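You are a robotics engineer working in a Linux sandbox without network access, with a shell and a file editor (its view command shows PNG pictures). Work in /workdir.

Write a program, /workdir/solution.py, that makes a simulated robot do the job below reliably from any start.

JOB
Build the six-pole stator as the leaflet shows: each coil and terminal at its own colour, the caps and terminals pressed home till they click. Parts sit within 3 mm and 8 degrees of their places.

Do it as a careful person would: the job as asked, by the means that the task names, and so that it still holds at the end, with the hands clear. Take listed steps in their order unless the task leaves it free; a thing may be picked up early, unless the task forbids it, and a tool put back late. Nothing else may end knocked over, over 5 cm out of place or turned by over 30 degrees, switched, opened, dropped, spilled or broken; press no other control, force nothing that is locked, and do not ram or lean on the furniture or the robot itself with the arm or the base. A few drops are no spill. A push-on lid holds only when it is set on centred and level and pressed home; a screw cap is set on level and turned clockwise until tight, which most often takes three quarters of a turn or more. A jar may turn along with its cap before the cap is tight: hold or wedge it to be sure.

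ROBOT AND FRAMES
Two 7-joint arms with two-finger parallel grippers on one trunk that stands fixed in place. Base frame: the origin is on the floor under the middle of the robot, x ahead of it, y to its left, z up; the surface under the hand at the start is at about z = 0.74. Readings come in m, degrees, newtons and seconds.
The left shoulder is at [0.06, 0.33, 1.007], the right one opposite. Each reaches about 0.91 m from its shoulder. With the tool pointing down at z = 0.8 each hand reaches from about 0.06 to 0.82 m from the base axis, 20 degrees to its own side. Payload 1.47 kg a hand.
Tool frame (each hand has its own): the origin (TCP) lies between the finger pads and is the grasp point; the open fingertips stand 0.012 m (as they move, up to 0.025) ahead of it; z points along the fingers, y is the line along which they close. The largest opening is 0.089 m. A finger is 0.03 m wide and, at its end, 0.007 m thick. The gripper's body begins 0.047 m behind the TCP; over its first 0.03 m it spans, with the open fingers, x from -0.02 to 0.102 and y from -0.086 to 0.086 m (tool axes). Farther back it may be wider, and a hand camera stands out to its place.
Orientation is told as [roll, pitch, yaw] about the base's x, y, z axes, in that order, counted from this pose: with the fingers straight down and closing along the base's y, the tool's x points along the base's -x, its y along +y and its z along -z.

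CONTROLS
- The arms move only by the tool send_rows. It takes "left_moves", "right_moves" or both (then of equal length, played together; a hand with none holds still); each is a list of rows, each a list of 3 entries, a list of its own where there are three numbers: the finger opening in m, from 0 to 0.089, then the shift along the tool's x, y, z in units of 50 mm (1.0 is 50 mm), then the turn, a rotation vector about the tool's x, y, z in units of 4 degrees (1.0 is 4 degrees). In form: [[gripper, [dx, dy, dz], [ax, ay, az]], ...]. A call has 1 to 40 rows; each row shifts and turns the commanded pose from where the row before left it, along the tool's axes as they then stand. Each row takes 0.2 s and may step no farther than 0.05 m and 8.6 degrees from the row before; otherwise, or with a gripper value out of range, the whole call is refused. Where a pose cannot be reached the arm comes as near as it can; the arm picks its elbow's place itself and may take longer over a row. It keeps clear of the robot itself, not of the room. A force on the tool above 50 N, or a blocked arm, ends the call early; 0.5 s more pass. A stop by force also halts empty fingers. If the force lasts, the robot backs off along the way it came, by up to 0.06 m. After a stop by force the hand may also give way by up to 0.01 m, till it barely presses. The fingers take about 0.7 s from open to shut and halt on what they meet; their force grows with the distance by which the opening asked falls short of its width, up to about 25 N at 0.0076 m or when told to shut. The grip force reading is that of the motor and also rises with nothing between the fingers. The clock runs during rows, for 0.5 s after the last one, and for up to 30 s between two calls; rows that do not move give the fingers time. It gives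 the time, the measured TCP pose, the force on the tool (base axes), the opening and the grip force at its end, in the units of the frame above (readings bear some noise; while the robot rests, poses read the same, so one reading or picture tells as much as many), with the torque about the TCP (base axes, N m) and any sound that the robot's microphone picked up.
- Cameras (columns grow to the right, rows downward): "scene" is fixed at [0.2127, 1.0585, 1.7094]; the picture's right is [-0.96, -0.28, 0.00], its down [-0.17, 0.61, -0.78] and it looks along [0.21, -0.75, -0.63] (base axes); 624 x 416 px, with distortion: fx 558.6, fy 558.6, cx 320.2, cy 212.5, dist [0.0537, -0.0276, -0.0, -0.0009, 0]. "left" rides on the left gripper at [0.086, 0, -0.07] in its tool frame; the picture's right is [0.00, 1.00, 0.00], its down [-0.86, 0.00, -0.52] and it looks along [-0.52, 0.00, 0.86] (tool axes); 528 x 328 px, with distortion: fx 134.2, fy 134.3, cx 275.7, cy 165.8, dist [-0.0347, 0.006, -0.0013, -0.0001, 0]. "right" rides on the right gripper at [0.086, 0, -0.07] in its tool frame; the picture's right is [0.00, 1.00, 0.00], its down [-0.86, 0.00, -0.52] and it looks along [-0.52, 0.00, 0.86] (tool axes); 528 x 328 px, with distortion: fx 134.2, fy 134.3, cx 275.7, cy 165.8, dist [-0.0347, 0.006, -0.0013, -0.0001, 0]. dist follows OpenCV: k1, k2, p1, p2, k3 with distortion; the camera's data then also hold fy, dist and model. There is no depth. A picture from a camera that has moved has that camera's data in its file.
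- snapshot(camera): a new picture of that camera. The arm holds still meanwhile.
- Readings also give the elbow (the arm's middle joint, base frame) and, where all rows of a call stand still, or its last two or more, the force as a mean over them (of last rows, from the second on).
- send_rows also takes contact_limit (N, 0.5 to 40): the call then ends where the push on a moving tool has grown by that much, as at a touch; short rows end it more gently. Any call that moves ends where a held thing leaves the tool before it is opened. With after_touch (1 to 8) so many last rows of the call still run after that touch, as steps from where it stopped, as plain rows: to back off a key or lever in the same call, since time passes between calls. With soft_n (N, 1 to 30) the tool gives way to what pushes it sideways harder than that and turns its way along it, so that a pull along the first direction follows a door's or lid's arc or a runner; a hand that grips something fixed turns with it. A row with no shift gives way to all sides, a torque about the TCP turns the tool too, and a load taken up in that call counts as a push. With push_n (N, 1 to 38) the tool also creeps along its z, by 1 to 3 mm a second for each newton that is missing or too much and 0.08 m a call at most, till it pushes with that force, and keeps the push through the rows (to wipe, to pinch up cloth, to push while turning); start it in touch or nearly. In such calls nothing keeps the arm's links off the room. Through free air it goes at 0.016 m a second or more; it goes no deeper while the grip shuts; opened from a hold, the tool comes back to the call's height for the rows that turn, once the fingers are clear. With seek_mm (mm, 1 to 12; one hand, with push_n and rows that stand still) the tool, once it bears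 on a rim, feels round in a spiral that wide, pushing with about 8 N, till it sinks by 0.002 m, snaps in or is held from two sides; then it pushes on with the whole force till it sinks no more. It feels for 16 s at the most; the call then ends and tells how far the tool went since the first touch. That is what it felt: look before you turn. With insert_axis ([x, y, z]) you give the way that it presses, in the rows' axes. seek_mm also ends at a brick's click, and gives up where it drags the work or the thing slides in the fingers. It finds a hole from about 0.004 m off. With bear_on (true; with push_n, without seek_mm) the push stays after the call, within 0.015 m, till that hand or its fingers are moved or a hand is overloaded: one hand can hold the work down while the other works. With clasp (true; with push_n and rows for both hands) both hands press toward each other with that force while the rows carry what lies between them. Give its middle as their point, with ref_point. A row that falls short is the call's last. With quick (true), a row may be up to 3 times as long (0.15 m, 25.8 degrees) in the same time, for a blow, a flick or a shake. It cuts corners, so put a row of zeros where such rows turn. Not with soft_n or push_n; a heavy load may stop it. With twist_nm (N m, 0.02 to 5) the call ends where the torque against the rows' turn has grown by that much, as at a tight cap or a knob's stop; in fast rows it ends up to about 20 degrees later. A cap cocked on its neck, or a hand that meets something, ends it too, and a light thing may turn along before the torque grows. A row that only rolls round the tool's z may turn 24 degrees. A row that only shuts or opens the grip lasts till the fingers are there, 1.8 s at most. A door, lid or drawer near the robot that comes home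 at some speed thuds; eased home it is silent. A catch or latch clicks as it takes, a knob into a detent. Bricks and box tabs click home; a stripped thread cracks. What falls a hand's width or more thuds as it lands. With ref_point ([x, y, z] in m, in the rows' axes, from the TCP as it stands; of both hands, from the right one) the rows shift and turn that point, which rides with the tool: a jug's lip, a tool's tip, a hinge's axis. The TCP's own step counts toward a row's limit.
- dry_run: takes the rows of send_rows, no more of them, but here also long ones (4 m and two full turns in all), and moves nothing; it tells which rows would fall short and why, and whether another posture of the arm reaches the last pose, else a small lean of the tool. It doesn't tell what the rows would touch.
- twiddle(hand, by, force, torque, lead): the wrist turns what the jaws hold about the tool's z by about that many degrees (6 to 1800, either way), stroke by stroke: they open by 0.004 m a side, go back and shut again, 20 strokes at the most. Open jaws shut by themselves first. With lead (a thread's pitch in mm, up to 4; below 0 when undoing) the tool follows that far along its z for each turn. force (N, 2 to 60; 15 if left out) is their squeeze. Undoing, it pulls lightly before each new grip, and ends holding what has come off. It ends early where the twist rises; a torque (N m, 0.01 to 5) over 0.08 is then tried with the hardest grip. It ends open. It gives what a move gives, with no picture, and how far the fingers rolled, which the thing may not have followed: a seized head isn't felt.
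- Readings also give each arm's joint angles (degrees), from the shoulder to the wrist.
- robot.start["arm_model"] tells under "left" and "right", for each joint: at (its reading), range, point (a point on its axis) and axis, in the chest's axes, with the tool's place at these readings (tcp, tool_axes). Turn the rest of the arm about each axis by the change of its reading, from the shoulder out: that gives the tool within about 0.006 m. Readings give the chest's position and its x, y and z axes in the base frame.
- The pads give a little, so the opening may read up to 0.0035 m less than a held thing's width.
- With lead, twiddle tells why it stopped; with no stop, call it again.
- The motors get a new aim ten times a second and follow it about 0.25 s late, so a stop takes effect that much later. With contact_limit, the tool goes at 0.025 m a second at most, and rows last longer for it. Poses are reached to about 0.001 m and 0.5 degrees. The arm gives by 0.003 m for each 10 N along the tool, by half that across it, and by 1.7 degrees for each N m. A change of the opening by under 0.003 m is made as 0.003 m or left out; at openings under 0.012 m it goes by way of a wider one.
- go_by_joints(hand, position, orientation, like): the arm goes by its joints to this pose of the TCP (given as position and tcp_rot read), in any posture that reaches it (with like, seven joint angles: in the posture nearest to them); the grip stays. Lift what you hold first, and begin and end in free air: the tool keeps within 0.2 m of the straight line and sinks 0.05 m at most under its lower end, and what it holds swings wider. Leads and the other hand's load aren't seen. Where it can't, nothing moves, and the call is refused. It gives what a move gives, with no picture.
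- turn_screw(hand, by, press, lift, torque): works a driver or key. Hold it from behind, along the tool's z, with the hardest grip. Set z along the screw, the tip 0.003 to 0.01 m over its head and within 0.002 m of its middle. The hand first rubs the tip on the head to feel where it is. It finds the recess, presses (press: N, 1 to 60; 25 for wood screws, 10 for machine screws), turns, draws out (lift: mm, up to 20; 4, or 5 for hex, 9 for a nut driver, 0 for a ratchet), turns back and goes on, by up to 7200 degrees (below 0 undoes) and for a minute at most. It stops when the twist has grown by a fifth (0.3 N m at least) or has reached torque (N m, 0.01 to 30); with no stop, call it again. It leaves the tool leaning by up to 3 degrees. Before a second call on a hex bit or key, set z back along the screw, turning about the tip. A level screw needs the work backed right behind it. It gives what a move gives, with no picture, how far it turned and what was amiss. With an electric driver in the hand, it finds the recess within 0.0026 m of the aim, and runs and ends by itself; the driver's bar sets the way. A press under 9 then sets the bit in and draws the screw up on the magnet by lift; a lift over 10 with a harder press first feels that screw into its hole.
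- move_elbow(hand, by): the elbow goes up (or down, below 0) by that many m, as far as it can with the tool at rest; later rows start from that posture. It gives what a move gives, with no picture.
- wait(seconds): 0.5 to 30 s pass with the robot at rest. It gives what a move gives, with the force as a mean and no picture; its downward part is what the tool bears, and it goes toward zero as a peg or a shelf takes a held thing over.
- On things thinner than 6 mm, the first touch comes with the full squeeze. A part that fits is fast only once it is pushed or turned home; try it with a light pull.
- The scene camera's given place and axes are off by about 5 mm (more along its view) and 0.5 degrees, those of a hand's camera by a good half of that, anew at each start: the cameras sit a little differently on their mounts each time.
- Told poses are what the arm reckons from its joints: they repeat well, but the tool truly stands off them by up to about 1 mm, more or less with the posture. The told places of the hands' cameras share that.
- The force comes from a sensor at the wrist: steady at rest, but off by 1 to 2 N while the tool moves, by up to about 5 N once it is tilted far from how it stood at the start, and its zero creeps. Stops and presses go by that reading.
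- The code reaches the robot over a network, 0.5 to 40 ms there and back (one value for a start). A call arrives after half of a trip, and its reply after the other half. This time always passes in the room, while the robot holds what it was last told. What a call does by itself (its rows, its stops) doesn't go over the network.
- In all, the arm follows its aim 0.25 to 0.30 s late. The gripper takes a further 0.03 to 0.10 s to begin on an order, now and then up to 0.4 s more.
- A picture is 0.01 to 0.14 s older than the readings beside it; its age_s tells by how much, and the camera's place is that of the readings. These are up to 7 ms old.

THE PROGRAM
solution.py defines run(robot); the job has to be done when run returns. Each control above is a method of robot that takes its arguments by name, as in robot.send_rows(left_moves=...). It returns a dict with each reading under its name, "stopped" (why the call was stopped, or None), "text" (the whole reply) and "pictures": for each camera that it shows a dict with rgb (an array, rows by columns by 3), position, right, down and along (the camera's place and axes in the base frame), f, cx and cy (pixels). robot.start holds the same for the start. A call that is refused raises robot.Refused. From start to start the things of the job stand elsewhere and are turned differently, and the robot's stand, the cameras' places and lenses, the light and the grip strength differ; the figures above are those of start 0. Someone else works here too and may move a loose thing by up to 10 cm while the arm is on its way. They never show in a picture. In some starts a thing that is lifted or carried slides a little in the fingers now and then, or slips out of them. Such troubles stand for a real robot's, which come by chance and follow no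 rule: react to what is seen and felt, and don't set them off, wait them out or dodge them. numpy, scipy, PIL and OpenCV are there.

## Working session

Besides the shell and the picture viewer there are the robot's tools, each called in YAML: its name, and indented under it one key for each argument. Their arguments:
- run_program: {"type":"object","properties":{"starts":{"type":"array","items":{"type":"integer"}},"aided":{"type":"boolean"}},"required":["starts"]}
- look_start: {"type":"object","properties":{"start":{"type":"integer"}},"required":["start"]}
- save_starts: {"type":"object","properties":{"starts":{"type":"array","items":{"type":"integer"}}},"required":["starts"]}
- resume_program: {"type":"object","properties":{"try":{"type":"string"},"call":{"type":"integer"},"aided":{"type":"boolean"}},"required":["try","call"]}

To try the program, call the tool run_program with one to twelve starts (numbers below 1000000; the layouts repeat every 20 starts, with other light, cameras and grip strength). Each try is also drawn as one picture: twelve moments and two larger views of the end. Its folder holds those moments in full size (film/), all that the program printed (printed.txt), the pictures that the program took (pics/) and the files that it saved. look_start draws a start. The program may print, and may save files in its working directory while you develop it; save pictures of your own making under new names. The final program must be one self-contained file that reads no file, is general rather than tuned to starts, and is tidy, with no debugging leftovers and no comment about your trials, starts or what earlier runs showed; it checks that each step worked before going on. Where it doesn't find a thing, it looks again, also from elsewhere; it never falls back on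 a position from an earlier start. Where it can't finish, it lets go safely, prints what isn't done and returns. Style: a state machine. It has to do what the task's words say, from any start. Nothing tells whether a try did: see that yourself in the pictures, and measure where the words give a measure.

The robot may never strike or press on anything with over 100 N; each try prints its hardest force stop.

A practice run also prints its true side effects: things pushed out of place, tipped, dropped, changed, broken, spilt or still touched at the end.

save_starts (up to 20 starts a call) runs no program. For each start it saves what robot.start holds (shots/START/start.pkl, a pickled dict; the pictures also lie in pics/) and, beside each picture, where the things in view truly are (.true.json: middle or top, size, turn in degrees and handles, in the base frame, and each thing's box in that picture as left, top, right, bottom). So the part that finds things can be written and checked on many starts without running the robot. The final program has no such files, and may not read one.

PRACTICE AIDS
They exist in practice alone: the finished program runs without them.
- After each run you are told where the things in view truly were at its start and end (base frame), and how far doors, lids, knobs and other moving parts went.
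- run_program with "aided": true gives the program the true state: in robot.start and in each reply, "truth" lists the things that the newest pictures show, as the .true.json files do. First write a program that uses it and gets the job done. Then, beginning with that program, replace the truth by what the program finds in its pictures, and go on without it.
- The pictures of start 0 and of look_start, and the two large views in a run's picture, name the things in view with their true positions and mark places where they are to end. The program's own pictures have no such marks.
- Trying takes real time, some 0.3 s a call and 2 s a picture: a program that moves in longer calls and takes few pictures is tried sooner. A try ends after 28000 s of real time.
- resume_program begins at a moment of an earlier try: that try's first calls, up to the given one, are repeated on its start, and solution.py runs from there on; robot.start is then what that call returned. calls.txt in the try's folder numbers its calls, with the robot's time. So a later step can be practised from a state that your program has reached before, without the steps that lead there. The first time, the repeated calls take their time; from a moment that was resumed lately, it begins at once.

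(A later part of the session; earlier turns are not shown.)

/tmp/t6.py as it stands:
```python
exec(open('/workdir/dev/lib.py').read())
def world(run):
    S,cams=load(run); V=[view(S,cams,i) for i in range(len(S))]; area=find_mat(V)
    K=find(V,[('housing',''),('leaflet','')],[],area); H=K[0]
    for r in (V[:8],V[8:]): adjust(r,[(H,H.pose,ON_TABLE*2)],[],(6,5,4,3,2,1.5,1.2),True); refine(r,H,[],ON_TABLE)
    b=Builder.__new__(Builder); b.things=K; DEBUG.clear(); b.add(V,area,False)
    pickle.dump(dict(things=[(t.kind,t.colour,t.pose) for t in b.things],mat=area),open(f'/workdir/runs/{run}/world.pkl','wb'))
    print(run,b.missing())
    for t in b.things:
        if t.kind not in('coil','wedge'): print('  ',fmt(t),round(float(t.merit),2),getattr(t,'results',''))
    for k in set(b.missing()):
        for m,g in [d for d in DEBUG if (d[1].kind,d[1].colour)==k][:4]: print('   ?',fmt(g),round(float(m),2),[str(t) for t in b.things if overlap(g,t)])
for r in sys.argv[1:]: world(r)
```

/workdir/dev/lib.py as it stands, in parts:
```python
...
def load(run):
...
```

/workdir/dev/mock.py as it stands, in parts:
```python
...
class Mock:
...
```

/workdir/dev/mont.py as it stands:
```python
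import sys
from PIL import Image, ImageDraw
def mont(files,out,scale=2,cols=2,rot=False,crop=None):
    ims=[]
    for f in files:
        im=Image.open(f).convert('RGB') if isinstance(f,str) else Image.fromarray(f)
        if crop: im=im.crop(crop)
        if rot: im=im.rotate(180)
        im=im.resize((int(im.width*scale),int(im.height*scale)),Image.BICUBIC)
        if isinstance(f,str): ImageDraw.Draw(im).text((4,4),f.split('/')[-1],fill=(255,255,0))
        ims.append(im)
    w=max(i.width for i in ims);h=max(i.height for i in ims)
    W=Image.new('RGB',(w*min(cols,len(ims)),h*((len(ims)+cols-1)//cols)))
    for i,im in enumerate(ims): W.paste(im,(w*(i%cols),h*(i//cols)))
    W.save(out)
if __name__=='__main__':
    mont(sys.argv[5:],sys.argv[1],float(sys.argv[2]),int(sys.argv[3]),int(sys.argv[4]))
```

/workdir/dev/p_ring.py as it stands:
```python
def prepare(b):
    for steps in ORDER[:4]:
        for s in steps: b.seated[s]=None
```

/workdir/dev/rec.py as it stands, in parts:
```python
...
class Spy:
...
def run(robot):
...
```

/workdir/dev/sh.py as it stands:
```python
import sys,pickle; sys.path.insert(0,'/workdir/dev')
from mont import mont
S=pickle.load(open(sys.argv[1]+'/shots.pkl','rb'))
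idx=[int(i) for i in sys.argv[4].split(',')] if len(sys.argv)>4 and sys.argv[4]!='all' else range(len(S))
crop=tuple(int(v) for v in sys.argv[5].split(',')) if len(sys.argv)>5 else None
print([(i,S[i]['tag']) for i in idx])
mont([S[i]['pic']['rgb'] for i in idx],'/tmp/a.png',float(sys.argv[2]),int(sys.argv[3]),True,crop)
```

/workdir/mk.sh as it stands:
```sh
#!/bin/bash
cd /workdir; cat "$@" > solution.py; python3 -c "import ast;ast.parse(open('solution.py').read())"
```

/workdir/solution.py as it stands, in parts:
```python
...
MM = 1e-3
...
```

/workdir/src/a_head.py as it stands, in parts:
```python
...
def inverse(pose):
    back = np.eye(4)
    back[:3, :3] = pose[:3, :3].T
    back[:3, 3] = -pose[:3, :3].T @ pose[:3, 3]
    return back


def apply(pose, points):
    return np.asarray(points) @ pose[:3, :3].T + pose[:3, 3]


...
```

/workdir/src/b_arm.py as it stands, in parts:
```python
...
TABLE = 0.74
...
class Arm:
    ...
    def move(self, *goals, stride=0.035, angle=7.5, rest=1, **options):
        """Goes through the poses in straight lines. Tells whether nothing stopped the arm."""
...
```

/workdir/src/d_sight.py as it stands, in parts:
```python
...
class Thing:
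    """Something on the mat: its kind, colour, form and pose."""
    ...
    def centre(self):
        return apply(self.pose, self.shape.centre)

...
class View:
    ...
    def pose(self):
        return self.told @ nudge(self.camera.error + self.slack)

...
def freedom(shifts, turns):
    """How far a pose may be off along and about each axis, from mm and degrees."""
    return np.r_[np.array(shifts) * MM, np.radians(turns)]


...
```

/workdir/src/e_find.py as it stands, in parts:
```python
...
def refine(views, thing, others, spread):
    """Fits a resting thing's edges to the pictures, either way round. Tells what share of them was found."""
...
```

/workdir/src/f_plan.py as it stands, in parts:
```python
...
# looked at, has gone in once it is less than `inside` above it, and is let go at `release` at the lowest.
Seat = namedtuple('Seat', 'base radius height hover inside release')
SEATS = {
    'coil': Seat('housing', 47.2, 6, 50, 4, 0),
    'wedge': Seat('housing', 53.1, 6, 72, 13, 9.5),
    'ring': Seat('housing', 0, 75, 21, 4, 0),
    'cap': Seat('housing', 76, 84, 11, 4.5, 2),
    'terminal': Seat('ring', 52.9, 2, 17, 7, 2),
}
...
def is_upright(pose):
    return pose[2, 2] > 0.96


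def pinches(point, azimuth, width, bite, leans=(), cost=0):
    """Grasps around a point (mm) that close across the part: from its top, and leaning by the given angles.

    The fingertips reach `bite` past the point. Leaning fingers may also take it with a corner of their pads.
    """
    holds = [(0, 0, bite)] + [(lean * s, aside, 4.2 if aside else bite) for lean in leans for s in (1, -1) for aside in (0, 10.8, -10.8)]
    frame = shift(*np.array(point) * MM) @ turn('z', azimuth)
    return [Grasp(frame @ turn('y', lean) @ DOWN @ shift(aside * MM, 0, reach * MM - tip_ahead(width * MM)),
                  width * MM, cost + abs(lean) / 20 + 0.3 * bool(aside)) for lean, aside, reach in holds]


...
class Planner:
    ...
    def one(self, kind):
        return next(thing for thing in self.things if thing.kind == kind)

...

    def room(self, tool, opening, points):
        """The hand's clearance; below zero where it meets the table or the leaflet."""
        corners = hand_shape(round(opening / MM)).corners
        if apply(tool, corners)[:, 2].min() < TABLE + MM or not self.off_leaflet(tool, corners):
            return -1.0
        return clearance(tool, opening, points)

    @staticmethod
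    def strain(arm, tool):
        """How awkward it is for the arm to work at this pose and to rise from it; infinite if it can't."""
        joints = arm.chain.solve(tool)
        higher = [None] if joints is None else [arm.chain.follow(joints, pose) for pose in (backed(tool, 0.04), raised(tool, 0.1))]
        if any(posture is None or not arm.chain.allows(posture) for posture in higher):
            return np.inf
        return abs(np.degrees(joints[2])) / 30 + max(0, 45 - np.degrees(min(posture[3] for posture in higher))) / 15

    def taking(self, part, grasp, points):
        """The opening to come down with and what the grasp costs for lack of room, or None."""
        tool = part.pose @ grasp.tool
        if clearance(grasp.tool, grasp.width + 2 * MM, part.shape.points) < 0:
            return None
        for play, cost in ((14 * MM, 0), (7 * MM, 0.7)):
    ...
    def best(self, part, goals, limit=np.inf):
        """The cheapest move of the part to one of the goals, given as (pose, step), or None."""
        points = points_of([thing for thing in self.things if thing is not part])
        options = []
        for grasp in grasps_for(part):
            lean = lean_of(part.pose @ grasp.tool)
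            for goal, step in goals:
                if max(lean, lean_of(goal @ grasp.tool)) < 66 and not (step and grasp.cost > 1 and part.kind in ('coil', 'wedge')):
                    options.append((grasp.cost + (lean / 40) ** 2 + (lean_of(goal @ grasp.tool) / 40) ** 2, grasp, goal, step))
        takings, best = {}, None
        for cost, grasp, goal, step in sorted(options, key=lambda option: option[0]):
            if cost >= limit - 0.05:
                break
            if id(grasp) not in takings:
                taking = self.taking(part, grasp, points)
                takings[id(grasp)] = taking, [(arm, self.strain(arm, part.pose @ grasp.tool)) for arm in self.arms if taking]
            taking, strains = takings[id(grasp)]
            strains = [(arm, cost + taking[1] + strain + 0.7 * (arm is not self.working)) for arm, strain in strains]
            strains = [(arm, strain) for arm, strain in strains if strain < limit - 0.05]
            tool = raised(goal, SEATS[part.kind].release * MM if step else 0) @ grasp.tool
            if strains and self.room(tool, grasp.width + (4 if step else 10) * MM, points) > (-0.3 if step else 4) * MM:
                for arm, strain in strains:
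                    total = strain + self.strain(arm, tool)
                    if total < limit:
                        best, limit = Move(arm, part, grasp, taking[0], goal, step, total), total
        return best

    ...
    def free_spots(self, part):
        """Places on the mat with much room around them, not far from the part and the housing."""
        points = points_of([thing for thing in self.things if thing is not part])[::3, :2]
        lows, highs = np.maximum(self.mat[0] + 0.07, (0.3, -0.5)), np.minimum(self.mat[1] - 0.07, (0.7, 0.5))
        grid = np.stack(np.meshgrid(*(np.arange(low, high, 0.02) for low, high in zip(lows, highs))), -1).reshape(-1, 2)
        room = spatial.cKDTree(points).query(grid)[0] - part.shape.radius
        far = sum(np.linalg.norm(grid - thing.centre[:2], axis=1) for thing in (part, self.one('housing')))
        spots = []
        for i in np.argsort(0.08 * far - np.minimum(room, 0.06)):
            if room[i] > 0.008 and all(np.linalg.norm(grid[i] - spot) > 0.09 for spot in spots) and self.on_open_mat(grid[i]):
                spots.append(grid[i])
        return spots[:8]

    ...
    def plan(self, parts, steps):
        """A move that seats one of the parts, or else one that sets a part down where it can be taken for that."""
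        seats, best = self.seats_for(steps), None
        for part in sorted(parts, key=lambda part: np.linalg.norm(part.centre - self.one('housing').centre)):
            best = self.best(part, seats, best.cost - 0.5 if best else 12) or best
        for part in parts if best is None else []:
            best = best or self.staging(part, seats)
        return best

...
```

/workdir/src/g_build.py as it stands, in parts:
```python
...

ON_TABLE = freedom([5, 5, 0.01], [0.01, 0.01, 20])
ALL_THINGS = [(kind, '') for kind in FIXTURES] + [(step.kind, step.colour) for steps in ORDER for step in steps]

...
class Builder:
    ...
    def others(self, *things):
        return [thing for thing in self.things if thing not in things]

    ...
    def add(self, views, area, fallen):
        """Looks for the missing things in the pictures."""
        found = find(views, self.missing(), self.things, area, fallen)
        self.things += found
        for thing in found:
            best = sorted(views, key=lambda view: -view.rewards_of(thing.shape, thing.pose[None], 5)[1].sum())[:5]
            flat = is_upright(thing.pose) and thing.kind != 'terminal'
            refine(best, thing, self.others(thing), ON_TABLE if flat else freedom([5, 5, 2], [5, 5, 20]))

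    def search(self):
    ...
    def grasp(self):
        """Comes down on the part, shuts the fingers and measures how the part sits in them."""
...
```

```bash
cd /workdir; python3 - <<'E'
p='src/g_build.py'; s=open(p).read()
s=s.replace("""            flat = is_upright(thing.pose) and thing.kind != 'terminal'
            refine(best, thing, self.others(thing), ON_TABLE if flat else freedom([5, 5, 2], [5, 5, 20]))
""","""            refine(best, thing, self.others(thing), self.play_of(thing))
""")
s=s.replace("""    @staticmethod
    def play_of(thing):
        \"\"\"How far a resting thing may be from its reckoned pose: off the table only if it isn't lying flat on it.\"\"\"
        lowest = apply(thing.pose, thing.shape.corners)[:, 2].min() - TABLE
        level = min(abs(thing.pose[2, 2]), 1 - abs(thing.pose[2, 2]) ** 2) < 0.01
        return ON_TABLE if abs(lowest) < 0.3 * MM and level else freedom([5, 5, 0.7], [1.5, 1.5, 20])
""","""    def play_of(self, thing):
        \"\"\"How far a resting thing may be from its reckoned pose.\"\"\"
        if is_upright(thing.pose) and is_square(thing.pose):
            return ON_TABLE
        points = apply(thing.pose, thing.shape.points)
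        propped = any(other.shape.gap(apply(inverse(other.pose), points)).min() < 0 for other in self.others(thing))
        return ON_TABLE if thing.kind in ROUND and is_square(thing.pose) and not propped else ASKEW
""")
s=s.replace("""ON_TABLE = freedom([5, 5, 0.01], [0.01, 0.01, 20])
""","""ON_TABLE = freedom([5, 5, 0.001], [0.001, 0.001, 20])
ASKEW = freedom([5, 5, 1.5], [4, 4, 20])
""")
open(p,'w').write(s)
p='src/f_plan.py'; s=open(p).read()
s=s.replace("""def pinches(""","""def is_square(pose):
    \"\"\"Whether it stands or lies exactly level, as on the bare mat.\"\"\"
    return min(abs(pose[2, 2]), np.linalg.norm(pose[2, :2])) < 0.002


def pinches(""",1)
s=s.replace("not (step and grasp.cost > 1 and part.kind in ('coil', 'wedge'))","not (step and grasp.cost > 0.7 and part.kind in ('coil', 'wedge'))")
s=s.replace("> (-0.3 if step else 4) * MM:","> (SEATS[part.kind].room if step else 4) * MM:")
s=s.replace("""'base radius height hover inside release')""","""'base radius height hover inside release room')""")
s=s.replace("47.2, 6, 50, 4, 0)","47.2, 6, 50, 4, 0, -1)").replace("72, 13, 9.5)","72, 13, 9.5, -2.5)").replace("75, 21, 4, 0)","75, 21, 4, 0, 0)").replace("11, 4.5, 2)","11, 4.5, 2, 0)").replace("17, 7, 2)","17, 7, 2, 1)")
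s=s.replace("""            best = self.best(part, seats, best.cost - 0.5 if best else 12) or best
""","""            if is_square(part.pose):
                best = self.best(part, seats, best.cost - 0.5 if best else 12) or best
""")
s=s.replace("""        far = sum(np.linalg.norm(grid - thing.centre[:2], axis=1) for thing in (part, self.one('housing')))
""","""        far = sum(np.linalg.norm(grid - thing.centre[:2], axis=1) for thing in (part, self.one('housing')))
        far += 4 * np.maximum(0, np.min([np.linalg.norm(grid - arm.chain.shoulder[:2], axis=1) for arm in self.arms], axis=0) - 0.52)
""")
open(p,'w').write(s)
E
(python3 /tmp/t6.py 013_start20 013_start27 |grep -v cap > /tmp/o1 2>&1 && python3 dev/plantest.py 013_start20 013_start27 >> /tmp/o1 2>&1 &  python3 /tmp/t6.py 013_start31 013_start42 | grep -v cap > /tmp/o2 2>&1; python3 dev/plantest.py 013_start31 013_start42 >> /tmp/o2 2>&1; wait; cat /tmp/o1 /tmp/o2 | grep -v -e housing -e ring -e block; grep -h '^013.*coil' /tmp/o1 /tmp/o2)
```

```text
013_start20 []
   leaflet            796.3   -24.2   0.0 yaw   -2.2 tilt   0.0 0.8 
   yellow terminal    518.9  -320.5   7.0 yaw   27.1 tilt  90.0 0.74 [(1.54, 0.76), (1.21, 0.6)]
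   green terminal     400.2  -102.6   7.0 yaw   39.2 tilt  90.0 0.69 [(1.37, 0.67), (1.18, 0.58)]
   red terminal       527.5  -160.5   7.0 yaw   55.3 tilt  90.0 0.65 [(1.42, 0.73), (1.13, 0.6)]
013_start27 []
   leaflet            639.4    85.6   0.0 yaw  -16.4 tilt   0.0 0.81 
   yellow terminal    275.5  -350.5   7.0 yaw  -19.4 tilt  90.0 0.7 [(1.43, 0.72), (1.18, 0.6)]
   green terminal     270.2   -96.8   7.0 yaw   56.7 tilt  90.0 0.63 [(1.29, 0.62), (1.08, 0.5)]
   red terminal       284.6  -181.1  10.2 yaw -174.8 tilt  86.6 0.49 [(1.05, 0.52), (0.99, 0.52)]
013_start31 []
   leaflet            810.4    38.2  -0.0 yaw   -1.9 tilt   0.0 0.78 
   yellow terminal    425.8  -152.7   7.0 yaw  -67.8 tilt  90.0 0.8 [(1.52, 0.71), (1.22, 0.6)]
   green terminal     442.8   -81.1   7.0 yaw   -1.8 tilt  90.0 0.73 [(1.32, 0.62), (1.08, 0.48)]
   red terminal       383.2   -96.0   7.0 yaw  -72.9 tilt  90.0 0.68 [(1.45, 0.73), (1.16, 0.62)]
013_start42 []
   leaflet            693.8     8.3   0.0 yaw   -4.9 tilt   0.0 0.8 
   yellow terminal    290.0  -320.6   7.0 yaw  -85.1 tilt  90.0 0.69 [(1.4, 0.7), (1.1, 0.53)]
   red terminal       344.8   -54.4   7.0 yaw  104.5 tilt  90.0 0.67 [(1.48, 0.77), (1.12, 0.6)]
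   green terminal     279.4  -102.3   7.0 yaw -146.3 tilt  90.0 0.6 [(1.27, 0.62), (0.99, 0.51)]
013_start20 1 coilR90:0.7 coilL>[416  40]:2.0(15/15) coilL270:0.0 coilL330:0.0 coilL150:0.6 coilL30:0.0 coilL210:0.0 wedgL0:0.0 wedgL60:0.0 wedgL120:0.0 wedgL180:0.0 wedgL240:0.0 wedgL300:0.0 ringR0:0.7 capR0:0.0 capR112:0.0 capR-112:0.0 termR210:5.0(60/30) termR180:5.1(45/45) termR150:5.1(45/45)
013_start27 2 coilR90:0.7 coilR270:0.0 coilR150:0.0 coilR330:0.0 coilL30:0.7 coilL210:0.6 wedgL0:0.0 wedgL60:0.0 wedgL120:0.0 wedgL180:0.0 wedgL240:0.0 wedgL300:0.3 ringL0:0.0 capR0:0.7 capR112:0.0 capR-112:0.0 NONE Step(kind='terminal', colour='red', angle=210) ['red terminal       284.6  -181.1  10.2 yaw -174.8 tilt  86.6'] termL180:5.3(60/30) termL150:4.6(60/30)
013_start31 2 coilR90:0.7 coilL270:0.7 coilL330:0.0 coilL150:0.6 coilL30:0.0 coilL210:0.0 wedgL0:0.0 wedgL60:0.0 wedgL120:0.0 wedgL180:0.0 wedgL>[579 250]:1.0(15/15) wedgL240:0.0 wedgL>[579 270]:4.4(30/30) wedgL300:0.0 ringL0:0.0 capL0:0.7 capR112:0.7 capR-112:0.0 termR210:4.6(60/30) termR180:4.6(60/30) NONE Step(kind='terminal', colour='yellow', angle=150) ['yellow terminal    425.8  -152.7   7.0 yaw  -67.8 tilt  90.0']
013_start42 1 coilL90:0.7 coilL270:0.6 coilL150:0.0 coilL330:0.0 coilL30:0.0 coilL210:0.0 wedgL0:0.3 wedgL60:0.0 wedgL120:0.0 wedgL180:0.0 wedgL240:0.0 wedgR300:0.7 ringR0:0.0 capR0:0.0 capR112:0.0 capR-112:0.0 termR210:4.6(60/30) termR>[318 -98]:4.5 termR180:4.6(60/30) termR150:5.1(45/45)
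```

```bash
cd /workdir; ./mk.sh src/[a-g]_*.py dev/p_ring.py dev/rec.py; cd /tmp; cat > /tmp/t5.py <<'E'
exec(open('/workdir/dev/mock.py').read()); os.chdir('/tmp'); exec(open('/workdir/dev/p_ring.py').read()); exec(open('/workdir/dev/rec.py').read())
st=pickle.load(open('/workdir/runs/013_start20/start.pkl','rb')); w=pickle.load(open('/workdir/runs/013_start20/world.pkl','rb'))
T=[Thing(*t) for t in w['things']]
m=Mock(st,T); 
os_=m.send_rows
def sr(**k):
    r=os_(**k)
    b=SPY[0].b
    h='left' if 'left_moves' in k else 'right'
    if m.arms[h]['w']==0 and b.move and STATE[0]!='press': r[h+'_width']=b.move.grasp.width
    return r
m.send_rows=sr
SPY=[]
_i=Spy.__init__
def ini(s,r): _i(s,r); SPY.append(s)
Spy.__init__=ini
MOST_MOVES=2
run(m); print(getattr(m,'bad',0),getattr(m,'jumps',0))
E
timeout 550 python3 /tmp/t5.py; grep -v '^   \[' /tmp/log.txt | tail -60 | cut -c1-200
```

```text
Not done: ring at 0 degrees, cap at 0 degrees, cap at 112 degrees, cap at -112 degrees, red terminal at 210 degrees, green terminal at 180 degrees, yellow terminal at 150 degrees
23 15
STATE carry ('ring', 0)
STATE dropped ('ring', 0)
STATE search ('ring', 0)
   housing            569.8   -30.3   0.0 yaw    0.0 tilt   0.0 0.75
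   leaflet            798.2   -19.2   0.0 yaw   -2.7 tilt   0.0 0.99
   block              449.4  -245.5   0.0 yaw  179.8 tilt   0.0 0.86
   green coil         720.5   137.6   0.0 yaw -172.7 tilt   0.0 0.75
   red coil           588.4   221.3   0.0 yaw  140.8 tilt   0.0 0.73
   red coil           401.9   273.2  -0.0 yaw  -83.2 tilt   0.0 0.72
   yellow coil        426.0   -54.9   0.0 yaw   84.8 tilt   0.0 0.69
   green coil         502.2   197.1  -0.0 yaw   55.0 tilt   0.0 0.69
   yellow coil        699.3    16.5   0.0 yaw  -52.2 tilt   0.0 0.68
   wedge              459.4   143.8   0.0 yaw  -84.6 tilt   0.0 0.96
   wedge              593.2   291.9   0.0 yaw   -2.2 tilt   0.0 0.95
   wedge              689.6   458.6   0.0 yaw   60.7 tilt   0.0 0.95
   wedge              572.7   357.7  -0.0 yaw  156.6 tilt   0.0 0.95
   wedge              538.5    91.9   0.0 yaw  -47.1 tilt   0.0 0.94
   wedge              710.1   347.2   0.0 yaw -133.1 tilt   0.0 0.92
   yellow terminal    518.8  -320.8   7.0 yaw   27.1 tilt  90.0 0.9
   green terminal     399.9  -102.8   7.0 yaw   39.2 tilt  90.0 0.8
   red terminal       527.5  -160.7   7.0 yaw   55.2 tilt  90.0 0.76
   cap                567.2  -482.4   0.1 yaw    0.5 tilt   0.0 0.9
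   cap                635.3  -468.1   0.1 yaw    7.7 tilt   0.0 0.88
   cap                728.7  -458.8   0.0 yaw  -21.2 tilt   0.0 0.87
   ring               653.9  -271.1  -0.0 yaw  162.7 tilt   0.0 0.8
missing [] [ 160. -720.  976.  716.] [(array([-0. ,  0.1, -0.4]), array([0. , 0. , 0.1])), (array([ 0.2,  0.4, -0.4]), array([ 0.6, -0.3, -0.1]))]
STATE choose ('ring', 0)
  plan ring               653.9  -271.1  -0.0 yaw  162.7 tilt   0.0 right Step(kind='ring', colour='', angle=0) cost 0.0 pick [  0.    0.  128.7] goal [569.8 -30.3 815. ] [  0.   0. -34.]
STATE approach ('ring', 0)
  seen ring               653.8  -271.2  -0.0 yaw  162.8 tilt   0.0 0.42670454545454545 (np.float64(0.9092012343441414), np.float64(6827.259732231276)) [(1.34, 0.43)] [0.1 0.1]
STATE grasp ('ring', 0)
  held 0.4157608695652174 (np.float64(0.9089049796627682), np.float64(5751.7813371112325)) (array([-0.1,  0. , -0.2]), array([0.1, 0.2, 0. ]))
STATE carry ('ring', 0)
STATE dropped ('ring', 0)
STATE search ('ring', 0)
   housing            569.8   -30.3   0.0 yaw    0.0 tilt   0.0 0.75
   leaflet            798.2   -19.2   0.0 yaw   -2.7 tilt   0.0 0.99
   block              449.4  -245.5   0.0 yaw  179.8 tilt   0.0 0.86
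   green coil         720.5   137.6   0.0 yaw -172.7 tilt   0.0 0.75
   red coil           588.4   221.3   0.0 yaw  140.8 tilt   0.0 0.73
   red coil           401.9   273.2  -0.0 yaw  -83.2 tilt   0.0 0.72
   yellow coil        426.0   -54.9   0.0 yaw   84.8 tilt   0.0 0.69
   green coil         502.2   197.1  -0.0 yaw   55.0 tilt   0.0 0.69
   yellow coil        699.3    16.5   0.0 yaw  -52.2 tilt   0.0 0.68
   wedge              459.4   143.8   0.0 yaw  -84.6 tilt   0.0 0.96
   wedge              593.2   291.9   0.0 yaw   -2.2 tilt   0.0 0.95
   wedge              689.6   458.6   0.0 yaw   60.7 tilt   0.0 0.95
   wedge              572.7   357.7  -0.0 yaw  156.6 tilt   0.0 0.95
   wedge              538.5    91.9   0.0 yaw  -47.1 tilt   0.0 0.94
   wedge              710.1   347.2   0.0 yaw -133.1 tilt   0.0 0.92
   yellow terminal    518.8  -320.8   7.0 yaw   27.1 tilt  90.0 0.9
   green terminal     399.9  -102.8   7.0 yaw   39.2 tilt  90.0 0.8
   red terminal       527.5  -160.7   7.0 yaw   55.2 tilt  90.0 0.76
   cap                567.2  -482.4   0.1 yaw    0.5 tilt   0.0 0.9
   cap                635.3  -468.1   0.1 yaw    7.7 tilt   0.0 0.88
   cap                728.7  -458.8   0.0 yaw  -21.2 tilt   0.0 0.87
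   ring               653.9  -271.1  -0.0 yaw  162.8 tilt   0.0 0.81
missing [] [ 160. -720.  976.  716.] [(array([-0. ,  0.1, -0.4]), array([0. , 0. , 0.1])), (array([ 0.2,  0.4, -0.4]), array([ 0.6, -0.3, -0.1]))]
STATE choose ('ring', 0)
STATE finish ('ring', 0)
```

run_program:
  starts: [20,42]
  aided: true

```text
start 20: the program ran to its end; ended at 813 s after 366 calls; force stops 0; side effects: none; picture: runs/014_start20/film.png
truly, at the start (base frame, m): yellow-topped pole coil middle [0.427, -0.053, 0.774], turned 85.0 degrees; green-topped pole coil middle [0.719, 0.137, 0.774], turned -173.0 degrees; red-topped pole coil middle [0.403, 0.274, 0.774], turned 95.0 degrees; yellow-topped pole coil middle [0.701, 0.015, 0.774], turned -52.0 degrees; green-topped pole coil middle [0.504, 0.197, 0.774], turned 56.0 degrees; red-topped pole coil middle [0.588, 0.221, 0.774], turned 140.0 degrees; cream pole wedge middle [0.538, 0.092, 0.774], turned -48.0 degrees; cream pole wedge middle [0.46, 0.144, 0.774], turned -84.0 degrees; cream pole wedge middle [0.574, 0.357, 0.774], turned 156.0 degrees; cream pole wedge middle [0.711, 0.348, 0.774], turned -133.0 degrees; cream pole wedge middle [0.689, 0.457, 0.774], turned 60.0 degrees; cream pole wedge middle [0.593, 0.291, 0.774], turned -4.0 degrees; black connection ring middle [0.645, -0.268, 0.747], turned 73.0 degrees; white push cap middle [0.636, -0.468, 0.747], turned -4.0 degrees; white push cap middle [0.568, -0.482, 0.747], turned -177.0 degrees; white push cap middle [0.73, -0.458, 0.747], turned -121.0 degrees
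truly, at the end (base frame, m): yellow-topped pole coil middle [0.427, -0.053, 0.774], turned 85.0 degrees; green-topped pole coil middle [0.719, 0.137, 0.774], turned -173.0 degrees; red-topped pole coil middle [0.403, 0.274, 0.774], turned 95.0 degrees; yellow-topped pole coil middle [0.701, 0.015, 0.774], turned -52.0 degrees; green-topped pole coil middle [0.504, 0.197, 0.774], turned 56.0 degrees; red-topped pole coil middle [0.588, 0.221, 0.774], turned 140.0 degrees; cream pole wedge middle [0.538, 0.092, 0.774], turned -48.0 degrees; cream pole wedge middle [0.46, 0.144, 0.774], turned -84.0 degrees; cream pole wedge middle [0.574, 0.357, 0.774], turned 156.0 degrees; cream pole wedge middle [0.711, 0.348, 0.774], turned -133.0 degrees; cream pole wedge middle [0.689, 0.457, 0.774], turned 60.0 degrees; cream pole wedge middle [0.593, 0.291, 0.774], turned -4.0 degrees; black connection ring middle [0.581, -0.03, 0.821], turned -90.0 degrees; white push cap middle [0.704, -0.011, 0.747], turned -10.0 degrees; white push cap middle [0.646, -0.03, 0.831], turned -141.0 degrees; white push cap middle [0.542, 0.04, 0.831], turned 21.0 degrees
Not done: cap at -112 degrees, red terminal at 210 degrees, green terminal at 180 degrees, yellow terminal at 150 degrees

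start 42: the program ran to its end; ended at 1269 s after 707 calls; force stops 1, the hardest at 50 N; side effects: none; picture: runs/014_start42/film.png
truly, at the start (base frame, m): yellow-topped pole coil middle [0.319, 0.053, 0.774], turned -13.0 degrees; green-topped pole coil middle [0.387, 0.12, 0.774], turned 178.0 degrees; red-topped pole coil middle [0.369, 0.4, 0.774], turned 4.0 degrees; yellow-topped pole coil middle [0.426, 0.192, 0.774], turned 157.0 degrees; green-topped pole coil middle [0.342, 0.203, 0.774], turned 88.0 degrees; red-topped pole coil middle [0.429, 0.296, 0.774], turned -97.0 degrees; cream pole wedge middle [0.325, -0.007, 0.774], turned 133.0 degrees; cream pole wedge middle [0.573, 0.188, 0.774], turned -88.0 degrees; cream pole wedge middle [0.608, -0.195, 0.774], turned -54.0 degrees; cream pole wedge middle [0.31, 0.308, 0.774], turned -40.0 degrees; cream pole wedge middle [0.556, 0.125, 0.774], turned 143.0 degrees; cream pole wedge middle [0.494, 0.236, 0.774], turned 76.0 degrees; black connection ring middle [0.482, -0.223, 0.747], turned -75.0 degrees; white push cap middle [0.428, -0.349, 0.747], turned -171.0 degrees; white push cap middle [0.573, -0.371, 0.747], turned -73.0 degrees; yellow phase terminal middle [0.29, -0.303, 0.747], turned -82.0 degrees
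truly, at the end (base frame, m): yellow-topped pole coil middle [0.319, 0.053, 0.774], turned -13.0 degrees; green-topped pole coil middle [0.387, 0.12, 0.774], turned 178.0 degrees; red-topped pole coil middle [0.369, 0.4, 0.774], turned 4.0 degrees; yellow-topped pole coil middle [0.426, 0.192, 0.774], turned 157.0 degrees; green-topped pole coil middle [0.342, 0.203, 0.774], turned 88.0 degrees; cream pole wedge middle [0.325, -0.007, 0.774], turned 133.0 degrees; cream pole wedge middle [0.573, 0.188, 0.774], turned -88.0 degrees; cream pole wedge middle [0.608, -0.195, 0.774], turned -54.0 degrees; cream pole wedge middle [0.31, 0.308, 0.774], turned -40.0 degrees; cream pole wedge middle [0.556, 0.125, 0.774], turned 143.0 degrees; black connection ring middle [0.463, -0.052, 0.815], turned -80.0 degrees; white push cap middle [0.438, -0.12, 0.747], turned -79.0 degrees; yellow phase terminal middle [0.492, 0.046, 0.798], turned 168.0 degrees; green phase terminal middle [0.403, -0.053, 0.842], turned -152.0 degrees; red phase terminal middle [0.415, -0.077, 0.849], turned -127.0 degrees
Not done: yellow terminal at 150 degrees
```

View /workdir/runs/014_start20/film.png

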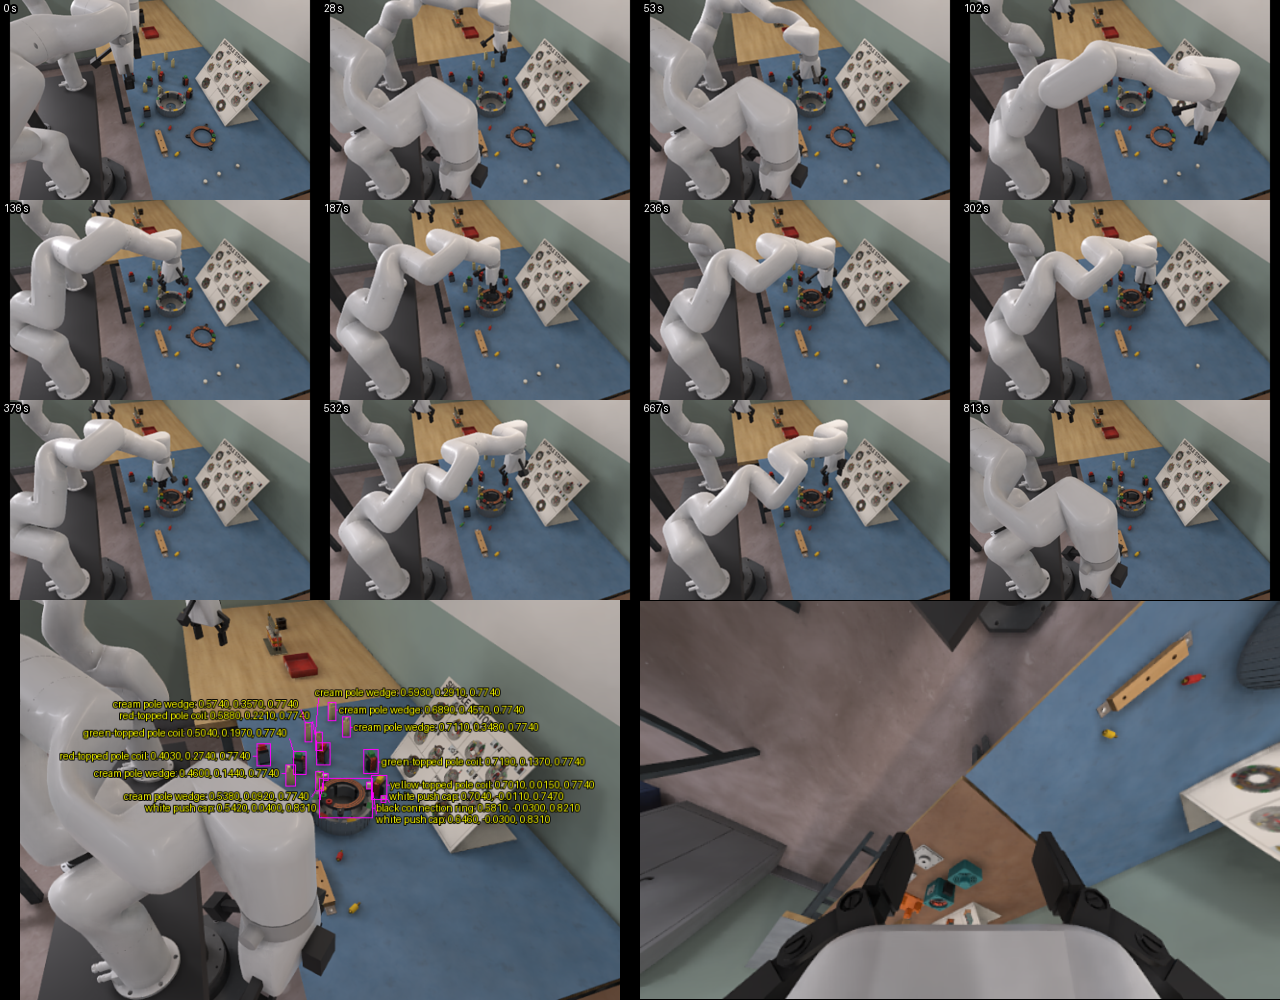

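```bash
cd /workdir; awk '/STATE choose/{f=1} f' runs/014_start20/log.txt | cut -c1-190 | head -150
```

```text
STATE choose None
  plan ring               654.4  -271.1  -0.0 yaw  162.8 tilt   0.0 right Step(kind='ring', colour='', angle=0) cost 0.0 pick [  0.    0.  128.8] goal [569.6 -30.5 815. ] [  0.   -0.  -34.1]
STATE approach ('ring', 0)
   [65] send r t158 n14 [ 613.8 -303.7  860.8] [0.0, -0.1, 128.7] F [0.0, -0.1, 0.1] w 35.3 
   [66] send r t159 n2 [ 613.9 -303.5  862.3] [0.0, -0.1, 128.6] F [0.0, 0.0, 0.4] w 35.3 
   [67] shot 19
   [68] send r t161 n5 [ 613.9 -304.1  807.6] [0.0, -0.1, 128.6] F [-0.1, 0.0, 0.1] w 35.3 
   [69] shot 20
  seen ring               654.8  -272.2  -0.0 yaw  162.8 tilt   0.0 0.8943820224719101 (np.float64(0.7877797987513736), np.float64(6625.907412042835)) [(1.68, 0.89)] [1.2 0. ]
STATE grasp ('ring', 0)
   [70] send r t162 n3 [ 614.9 -304.4  792.1] [0.0, -0.1, 128.6] F [0.1, -0.3, 0.2] w 35.3 
   [71] send r t163 n2 [ 614.1 -305.3  792.2] [0.0, -0.1, 129.2] F [-0.1, 0.1, 0.0] w 35.3 
   [72] send r t165 n7 [ 614.2 -305.3  766.5] [0.1, -0.1, 129.1] F [0.1, -0.4, 0.6] w 35.3 
   [73] send r t167 n3 [ 613.7 -305.4  766.7] [-0.2, 0.3, 129.2] F [-0.2, -0.3, 1.2] w 21.2 
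   [74] shot 21
  held 0.527891156462585 (np.float64(0.7176793890882954), np.float64(5455.3739523651975)) (array([-1.3,  0.8,  0.2]), array([-0. ,  1.2,  0.4]))
STATE carry ('ring', 0)
   [75] send r t168 n4 [ 613.7 -305.2  787. ] [0.1, 0.2, 129.1] F [0.4, 0.0, -1.0] w 21.2 
   [76] send r t177 n40 [594.3  12.4 862. ] [-0.3, -1.5, -33.3] F [0.2, 0.1, -0.8] w 21.2 
   [77] send r t178 n1 [594.2  12.3 861.9] [-0.3, -1.5, -33.3] F [-0.1, -0.1, -1.0] w 21.2 
   [78] go_b r t179 n0 [596.9  12.9 862. ] [0.0, -1.0, -33.5] F [0.1, -0.1, -1.5] w 21.2 
   [79] send r t180 n2 [596.8  12.4 863.9] [0.0, -1.3, -33.8] F [0.3, 0.0, -0.7] w 21.2 
STATE align ('ring', 0)
   [80] shot 22
  climb [ 2.1  0.  -0. ] 1.0345917350751561
  loose [np.float64(0.5305851063829787)] (np.float64(0.6847385452650098), np.float64(5683.448727230534)) [ 0.6  0.1 -2. ] [-0.6  2.5  1.4]
  tight [np.float64(0.5226063829787234), np.float64(0.8652482269503546)] (array([-0.7,  0.9, -1.8]), array([-0.7,  3.7,  1.8]))
  base [-0.   0.3 -0.1] housing            569.6   -30.2  -0.1 yaw   -0.1 tilt   0.0
STATE insert ('ring', 0)
   [81] send r t181 n2 [596.6  13.8 861.6] [-0.9, -3.9, -32.6] F [0.0, -0.1, -0.9] w 21.2 
   [82] send r t182 n2 [596.5  12.8 860.7] [-0.7, -3.9, -32.1] F [0.1, -0.2, -1.1] w 21.2 
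   [83] send r t186 n16 [596.7  12.9 840.4] [-0.6, -3.6, -32.0] F [0.3, 0.2, -0.9] w 21.2 stopped in row 16 (right hand): the force on the tool change
  peck (0, 0) [-0.1 -0.4  0.8]
STATE release ('ring', 0)
   [84] send r t187 n3 [596.9  12.8 840.8] [-0.6, -3.6, -32.0] F [0.0, -0.1, 0.2] w 25.6 
   [85] send r t189 n7 [594.5  14.1 895.5] [-0.6, -3.6, -32.0] F [0.1, 0.3, 0.5] w 25.6 
STATE check ('ring', 0)
   [86] send r t191 n3 [594.5  14.1 895.5] [-0.6, -3.6, -32.0] F [0.0, 0.2, 0.2] w 59.6 
   [87] shot 23
  check [np.float64(0.9100467289719626), np.float64(0.7695852534562212)] (np.float64(0.7892644361489032), np.float64(3578.1271708717823)) [-0.1  0.3  0.1] [-0.1  0.2 -0.3]
STATE choose ('ring', 0)
  plan cap                635.7  -468.1   0.0 yaw    9.6 tilt   0.0 right Step(kind='cap', colour='', angle=0) cost 0.0 pick [-0.  -0.   9.6] goal [645.6 -30.6 824. ] [ 0.  -0.  -0.1]
STATE approach ('cap', 0)
   [88] send r t200 n40 [ 629.9 -388.2  876.6] [-0.2, 0.6, 62.9] F [0.0, -0.2, 0.0] w 28.8 
   [89] send r t203 n10 [ 636.9 -469.1  863.6] [0.1, -0.1, 9.8] F [0.1, -0.1, 0.0] w 28.8 
   [90] go_b r t204 n0 [ 636.  -468.1  864.6] [0.2, 0.1, 9.6] F [-0.3, -0.2, 0.2] w 28.8 
   [91] shot 24
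   [92] send r t206 n5 [ 635.5 -468.   808.9] [0.2, 0.2, 9.6] F [-0.1, -0.1, 0.3] w 28.8 
   [93] shot 25
  seen cap                635.8  -468.2   0.0 yaw    9.0 tilt   0.0 0.7692307692307693 (np.float64(0.9112686343102834), np.float64(275.2080858815763)) [(1.68, 0.77)] [0.1 0.6]
STATE grasp ('cap', 0)
   [94] send r t207 n3 [ 635.7 -468.5  794. ] [0.2, 0.2, 9.6] F [0.2, 0.0, 0.2] w 28.8 
   [95] send r t209 n7 [ 636.  -468.5  769.2] [0.2, 0.2, 9.6] F [-0.2, -0.4, 0.2] w 28.8 
   [96] send r t211 n3 [ 636.  -468.5  769.2] [0.2, 0.2, 9.6] F [-0.1, -0.1, 0.1] w 14.5 
   [97] shot 26
  held 0.5 (np.float64(-0.24807104769473245), np.float64(189.21298317457587)) (array([-1. , -0.1, -0. ]), array([ 0., -0.,  0.]))
STATE carry ('cap', 0)
   [98] send r t212 n4 [ 635.6 -468.5  789.2] [0.2, 0.2, 9.6] F [0.1, -0.4, 0.1] w 14.5 
   [99] send r t221 n40 [ 642.4 -130.6  876.3] [-0.1, -0.1, -80.4] F [0.0, -0.3, -0.1] w 14.5 
   [100] send r t224 n13 [644.3 -29.9 864.1] [0.0, 0.1, -0.1] F [-0.3, -0.1, 0.2] w 14.5 
   [101] go_b r t226 n0 [644.7 -30.4 863.6] [0.0, -0.2, -0.2] F [0.1, -0.3, 0.4] w 14.5 
STATE align ('cap', 0)
   [102] shot 27
  climb [-7.3  0.  -1.7] 12.874626279043174
  loose [np.float64(0.35294117647058826)] (np.float64(0.05631238322701914), np.float64(185.42454731950295)) [-1.9  0.  -0.2] [0.  1.5 0. ]
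  tight [np.float64(0.375), np.float64(0.8277310924369747)] (array([-2.9, -0.1, -0.2]), array([-0. ,  1.5,  0. ]))
  base [0.3 0.4 0.3] housing            569.9   -30.1   0.3 yaw    0.1 tilt   0.0
STATE insert ('cap', 0)
   [103] send r t227 n2 [642.2 -30.1 864.6] [0.2, -1.4, -0.2] F [0.0, 0.0, 0.1] w 14.5 
   [104] send r t230 n9 [644.  -29.5 855.3] [0.3, -1.7, -0.2] F [0.7, 0.2, 0.8] w 14.5 stopped in row 9 (right hand): the force on the tool changed
  peck (0, 0) [1.5 0.4 2.2]
   [105] send r t231 n2 [643.2 -29.9 855.8] [0.3, -1.8, -0.2] F [1.6, 0.4, 2.9] w 14.5 
    probe [ 0.7 -0.   2.7] 2.5
   [106] send r t232 n2 [643.4 -29.8 855.5] [0.3, -1.9, -0.3] F [2.1, 0.1, 4.2] w 14.5 
    probe [0.9 0.1 2.4] 3.8000000000000003
   [107] send r t233 n2 [644.2 -29.5 855.3] [0.1, -1.7, -0.3] F [2.6, 1.2, 3.5] w 14.5 
    probe [1.7 0.4 2.2] 3.1
   [108] send r t234 n2 [644.6 -29.7 855.1] [0.2, -1.7, -0.3] F [2.3, 0.7, 4.5] w 14.5 
    probe [2.1 0.2 2. ] 4.1
   [109] send r t235 n2 [644.7 -29.7 854.5] [0.2, -1.9, -0.3] F [3.3, 0.7, 5.5] w 14.5 
    probe [2.2 0.2 1.4] 5.1
   [110] send r t236 n2 [645.2 -29.6 854.2] [0.2, -1.9, -0.3] F [3.3, 0.7, 6.3] w 14.5 
    probe [2.7 0.3 1.1] 5.8999999999999995
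   [111] send r t237 n2 [646.2 -29.5 853.9] [0.2, -2.0, -0.4] F [4.0, 0.2, 7.6] w 14.5 
    probe [3.7 0.4 0.8] 7.199999999999999
   [112] send r t238 n2 [646.7 -29.2 853.5] [0.2, -2.1, -0.4] F [4.2, 0.5, 8.3] w 14.5 
    probe [4.2 0.7 0.4] 7.9
   [113] send r t239 n2 [646.9 -29.4 853. ] [0.3, -2.2, -0.3] F [4.5, 1.2, 9.1] w 14.5 
    probe [ 4.4  0.5 -0.1] 8.7
   [114] send r t240 n2 [646.6 -29.7 853.1] [0.3, -2.2, -0.4] F [5.3, 1.2, 7.8] w 14.5 
STATE release ('cap', 0)
   [115] send r t241 n3 [646.6 -29.7 853.3] [0.3, -2.2, -0.4] F [-0.1, -0.2, 0.4] w 19.1 
   [116] send r t243 n7 [641.2 -29.6 901.2] [-0.1, -1.6, -0.4] F [-0.2, 0.2, 0.0] w 19.1 
STATE check ('cap', 0)
   [117] send r t245 n3 [641.2 -29.6 901.2] [-0.1, -1.6, -0.4] F [-0.3, 0.1, 0.3] w 59.2 
   [118] shot 28
  check [np.float64(0.2980769230769231), np.float64(0.8473684210526315)] (np.float64(-0.4819052686720505), np.float64(162.14633109527827)) [0.2 0.2 1.6] [-0.2  0.1 -0.2]
STATE search ('cap', 0)
   [119] send r t248 n13 [646.3 -29.5 919.7] [0.2, 0.0, -0.2] F [-0.1, -0.1, 0.0] w 88.8 
   [120] send r t249 n2 [646.1 -30.3 920.7] [-0.3, 0.1, 0.3] F [0.0, 0.0, 0.0] w 88.8 
   [121] shot 29
   [122] send r t257 n37 [646.1 -30.3 920.5] [0.0, 0.2, 100.2] F [-0.4, 0.1, 0.2] w 88.8 
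   [123] go_b r t259 n0 [645.7 -29.7 919.9] [0.1, 0.0, 100.1] F [-0.2, -0.1, 0.2] w 88.8 
   [124] shot 30
   [125] send r t264 n25 [645.7 -30.1 919.8] [0.2, 0.0, -160.2] F [-0.4, 0.0, 0.3] w 88.8 
   [126] shot 31
   [127] send r t270 n24 [646.1 -29.9 919.7] [0.0, -0.1, -70.0] F [-0.1, 0.0, 0.2] w 88.8 
   [128] go_b r t271 n0 [646.  -30.  919.8] [-0.2, -0.1, -70.0] F [-0.1, -0.2, 0.2] w 88.8 
   [129] shot 32
   housing            569.6   -30.5   0.0 yaw   -0.1 tilt   0.0 0.71
   leaflet            796.4   -25.9   0.0 yaw   -1.0 tilt   0.0 0.8
   block              449.3  -244.9   0.0 yaw  180.0 tilt   0.0 0.8
   green coil         719.8   138.1   0.0 yaw -172.8 tilt   0.0 0.59
   red coil           588.4   221.4   0.0 yaw  140.1 tilt   0.0 0.58
   red coil           402.0   273.3   0.0 yaw   95.0 tilt   0.0 0.56
   yellow coil        699.1    16.6   0.0 yaw  -51.6 tilt   0.0 0.54
   yellow coil        426.2   -54.3  -0.0 yaw   85.0 tilt   0.0 0.5
   green coil         502.2   197.1  -0.0 yaw   55.6 tilt   0.0 0.49
   wedge              538.3    92.1  -0.0 yaw  -47.8 tilt   0.0 0.86
   wedge              593.1   292.5   0.0 yaw   -3.4 tilt   0.0 0.85
   wedge              689.2   458.9  -0.0 yaw   60.9 tilt   0.0 0.85
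   wedge              710.1   347.9   0.0 yaw -131.7 tilt   0.0 0.84
   wedge              459.5   143.5   0.0 yaw  -84.0 tilt   0.0 0.83
   wedge              572.0   358.6  -0.0 yaw  158.7 tilt   0.0 0.8
   yellow terminal    518.4  -319.1   7.0 yaw   30.0 tilt  90.0 0.74
   green terminal     400.2  -102.6   7.0 yaw   38.5 tilt  90.0 0.72
   red terminal       526.8  -160.4   7.0 yaw   56.9 tilt  90.0 0.69
   cap                567.6  -481.9   0.0 yaw  -10.4 tilt   0.0 0.9
   cap                729.1  -458.7   0.0 yaw  -30.7 tilt   0.0 0.86
   ring               569.6   -30.2  75.1 yaw   -0.4 tilt   0.2 0.74
   cap                703.2   -11.7   0.0 yaw   -8.5 tilt   0.0 0.89
missing [] [ 348. -620.  976.  556.] [(array([-2.5,  1.4, -3.2]), array([-2.6,  2.6,  1.5])), (array([ 1.2, -1.2, -3.5]), array([-5.5, -0.2,  2.1]))]
STATE choose ('cap', 0)
  plan cap                567.6  -481.9   0.0 yaw  -10.4 tilt   0.0 right Step(kind='cap', colour='', angle=0) cost 0.0 pick [ 0.   0.  19.6] goal [645.6 -30.6 824. ] [-0.  -0.  59.9]
STATE approach ('cap', 0)
   [130] send r t282 n40 [ 581.  -406.6  879.8] [0.2, -0.1, 64.6] F [0.0, -0.1, 0.2] w 28.8 
   [131] send r t284 n10 [ 567.9 -481.7  864.1] [0.2, -0.2, 19.9] F [-0.3, -0.3, 0.2] w 28.8 
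   [132] go_b r t286 n0 [ 568.  -481.9  864.6] [-0.1, -0.2, 19.5] F [-0.1, -0.1, 0.3] w 28.8 
   [133] send r t287 n2 [ 566.9 -481.4  863.3] [0.3, 0.2, 19.5] F [-0.2, -0.1, 0.1] w 28.8 
   [134] shot 33
   [135] send r t288 n5 [ 567.2 -482.5  809.1] [0.3, 0.2, 19.5] F [-0.2, 0.0, 0.3] w 28.8 
   [136] shot 34
  seen cap                568.0  -481.9   0.0 yaw   -5.6 tilt   0.0 0.8028846153846154 (np.float64(0.9455499650233302), np.float64(275.3533587611352)) [(1.75, 0.8)] [0.4 4.8]
STATE grasp ('cap', 0)
   [137] send r t290 n3 [ 567.2 -482.3  794. ] [0.3, 0.2, 19.5] F [-0.2, -0.2, 0.2] w 28.8 
   [138] send r t291 n2 [ 568.1 -481.4  793.8] [0.0, -0.2, 19.5] F [-0.1, -0.2, 0.2] w 28.8 
   [139] send r t293 n7 [ 567.8 -481.4  769.1] [0.0, -0.2, 19.5] F [-0.3, 0.0, 0.1] w 28.8 
   [140] send r t294 n3 [ 567.8 -481.3  769.1] [-0.4, 0.1, 19.5] F [0.0, -0.1, 0.2] w 14.5 
   [141] shot 35
  held 0.5294117647058824 (np.float64(-0.24973966977899567), np.float64(199.57932786461703)) (array([-0.2, -0.1, -0.2]), array([ 0., -0.,  0.]))
```

```bash
cd /workdir; python3 dev/sh.py runs/014_start20 4 4 25,26,27,28,35,36,37,38 225,110,325,230
```

```text
[(25, 'approach'), (26, 'grasp'), (27, 'align'), (28, 'check'), (35, 'grasp'), (36, 'align'), (37, 'check'), (38, 'press')]
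```

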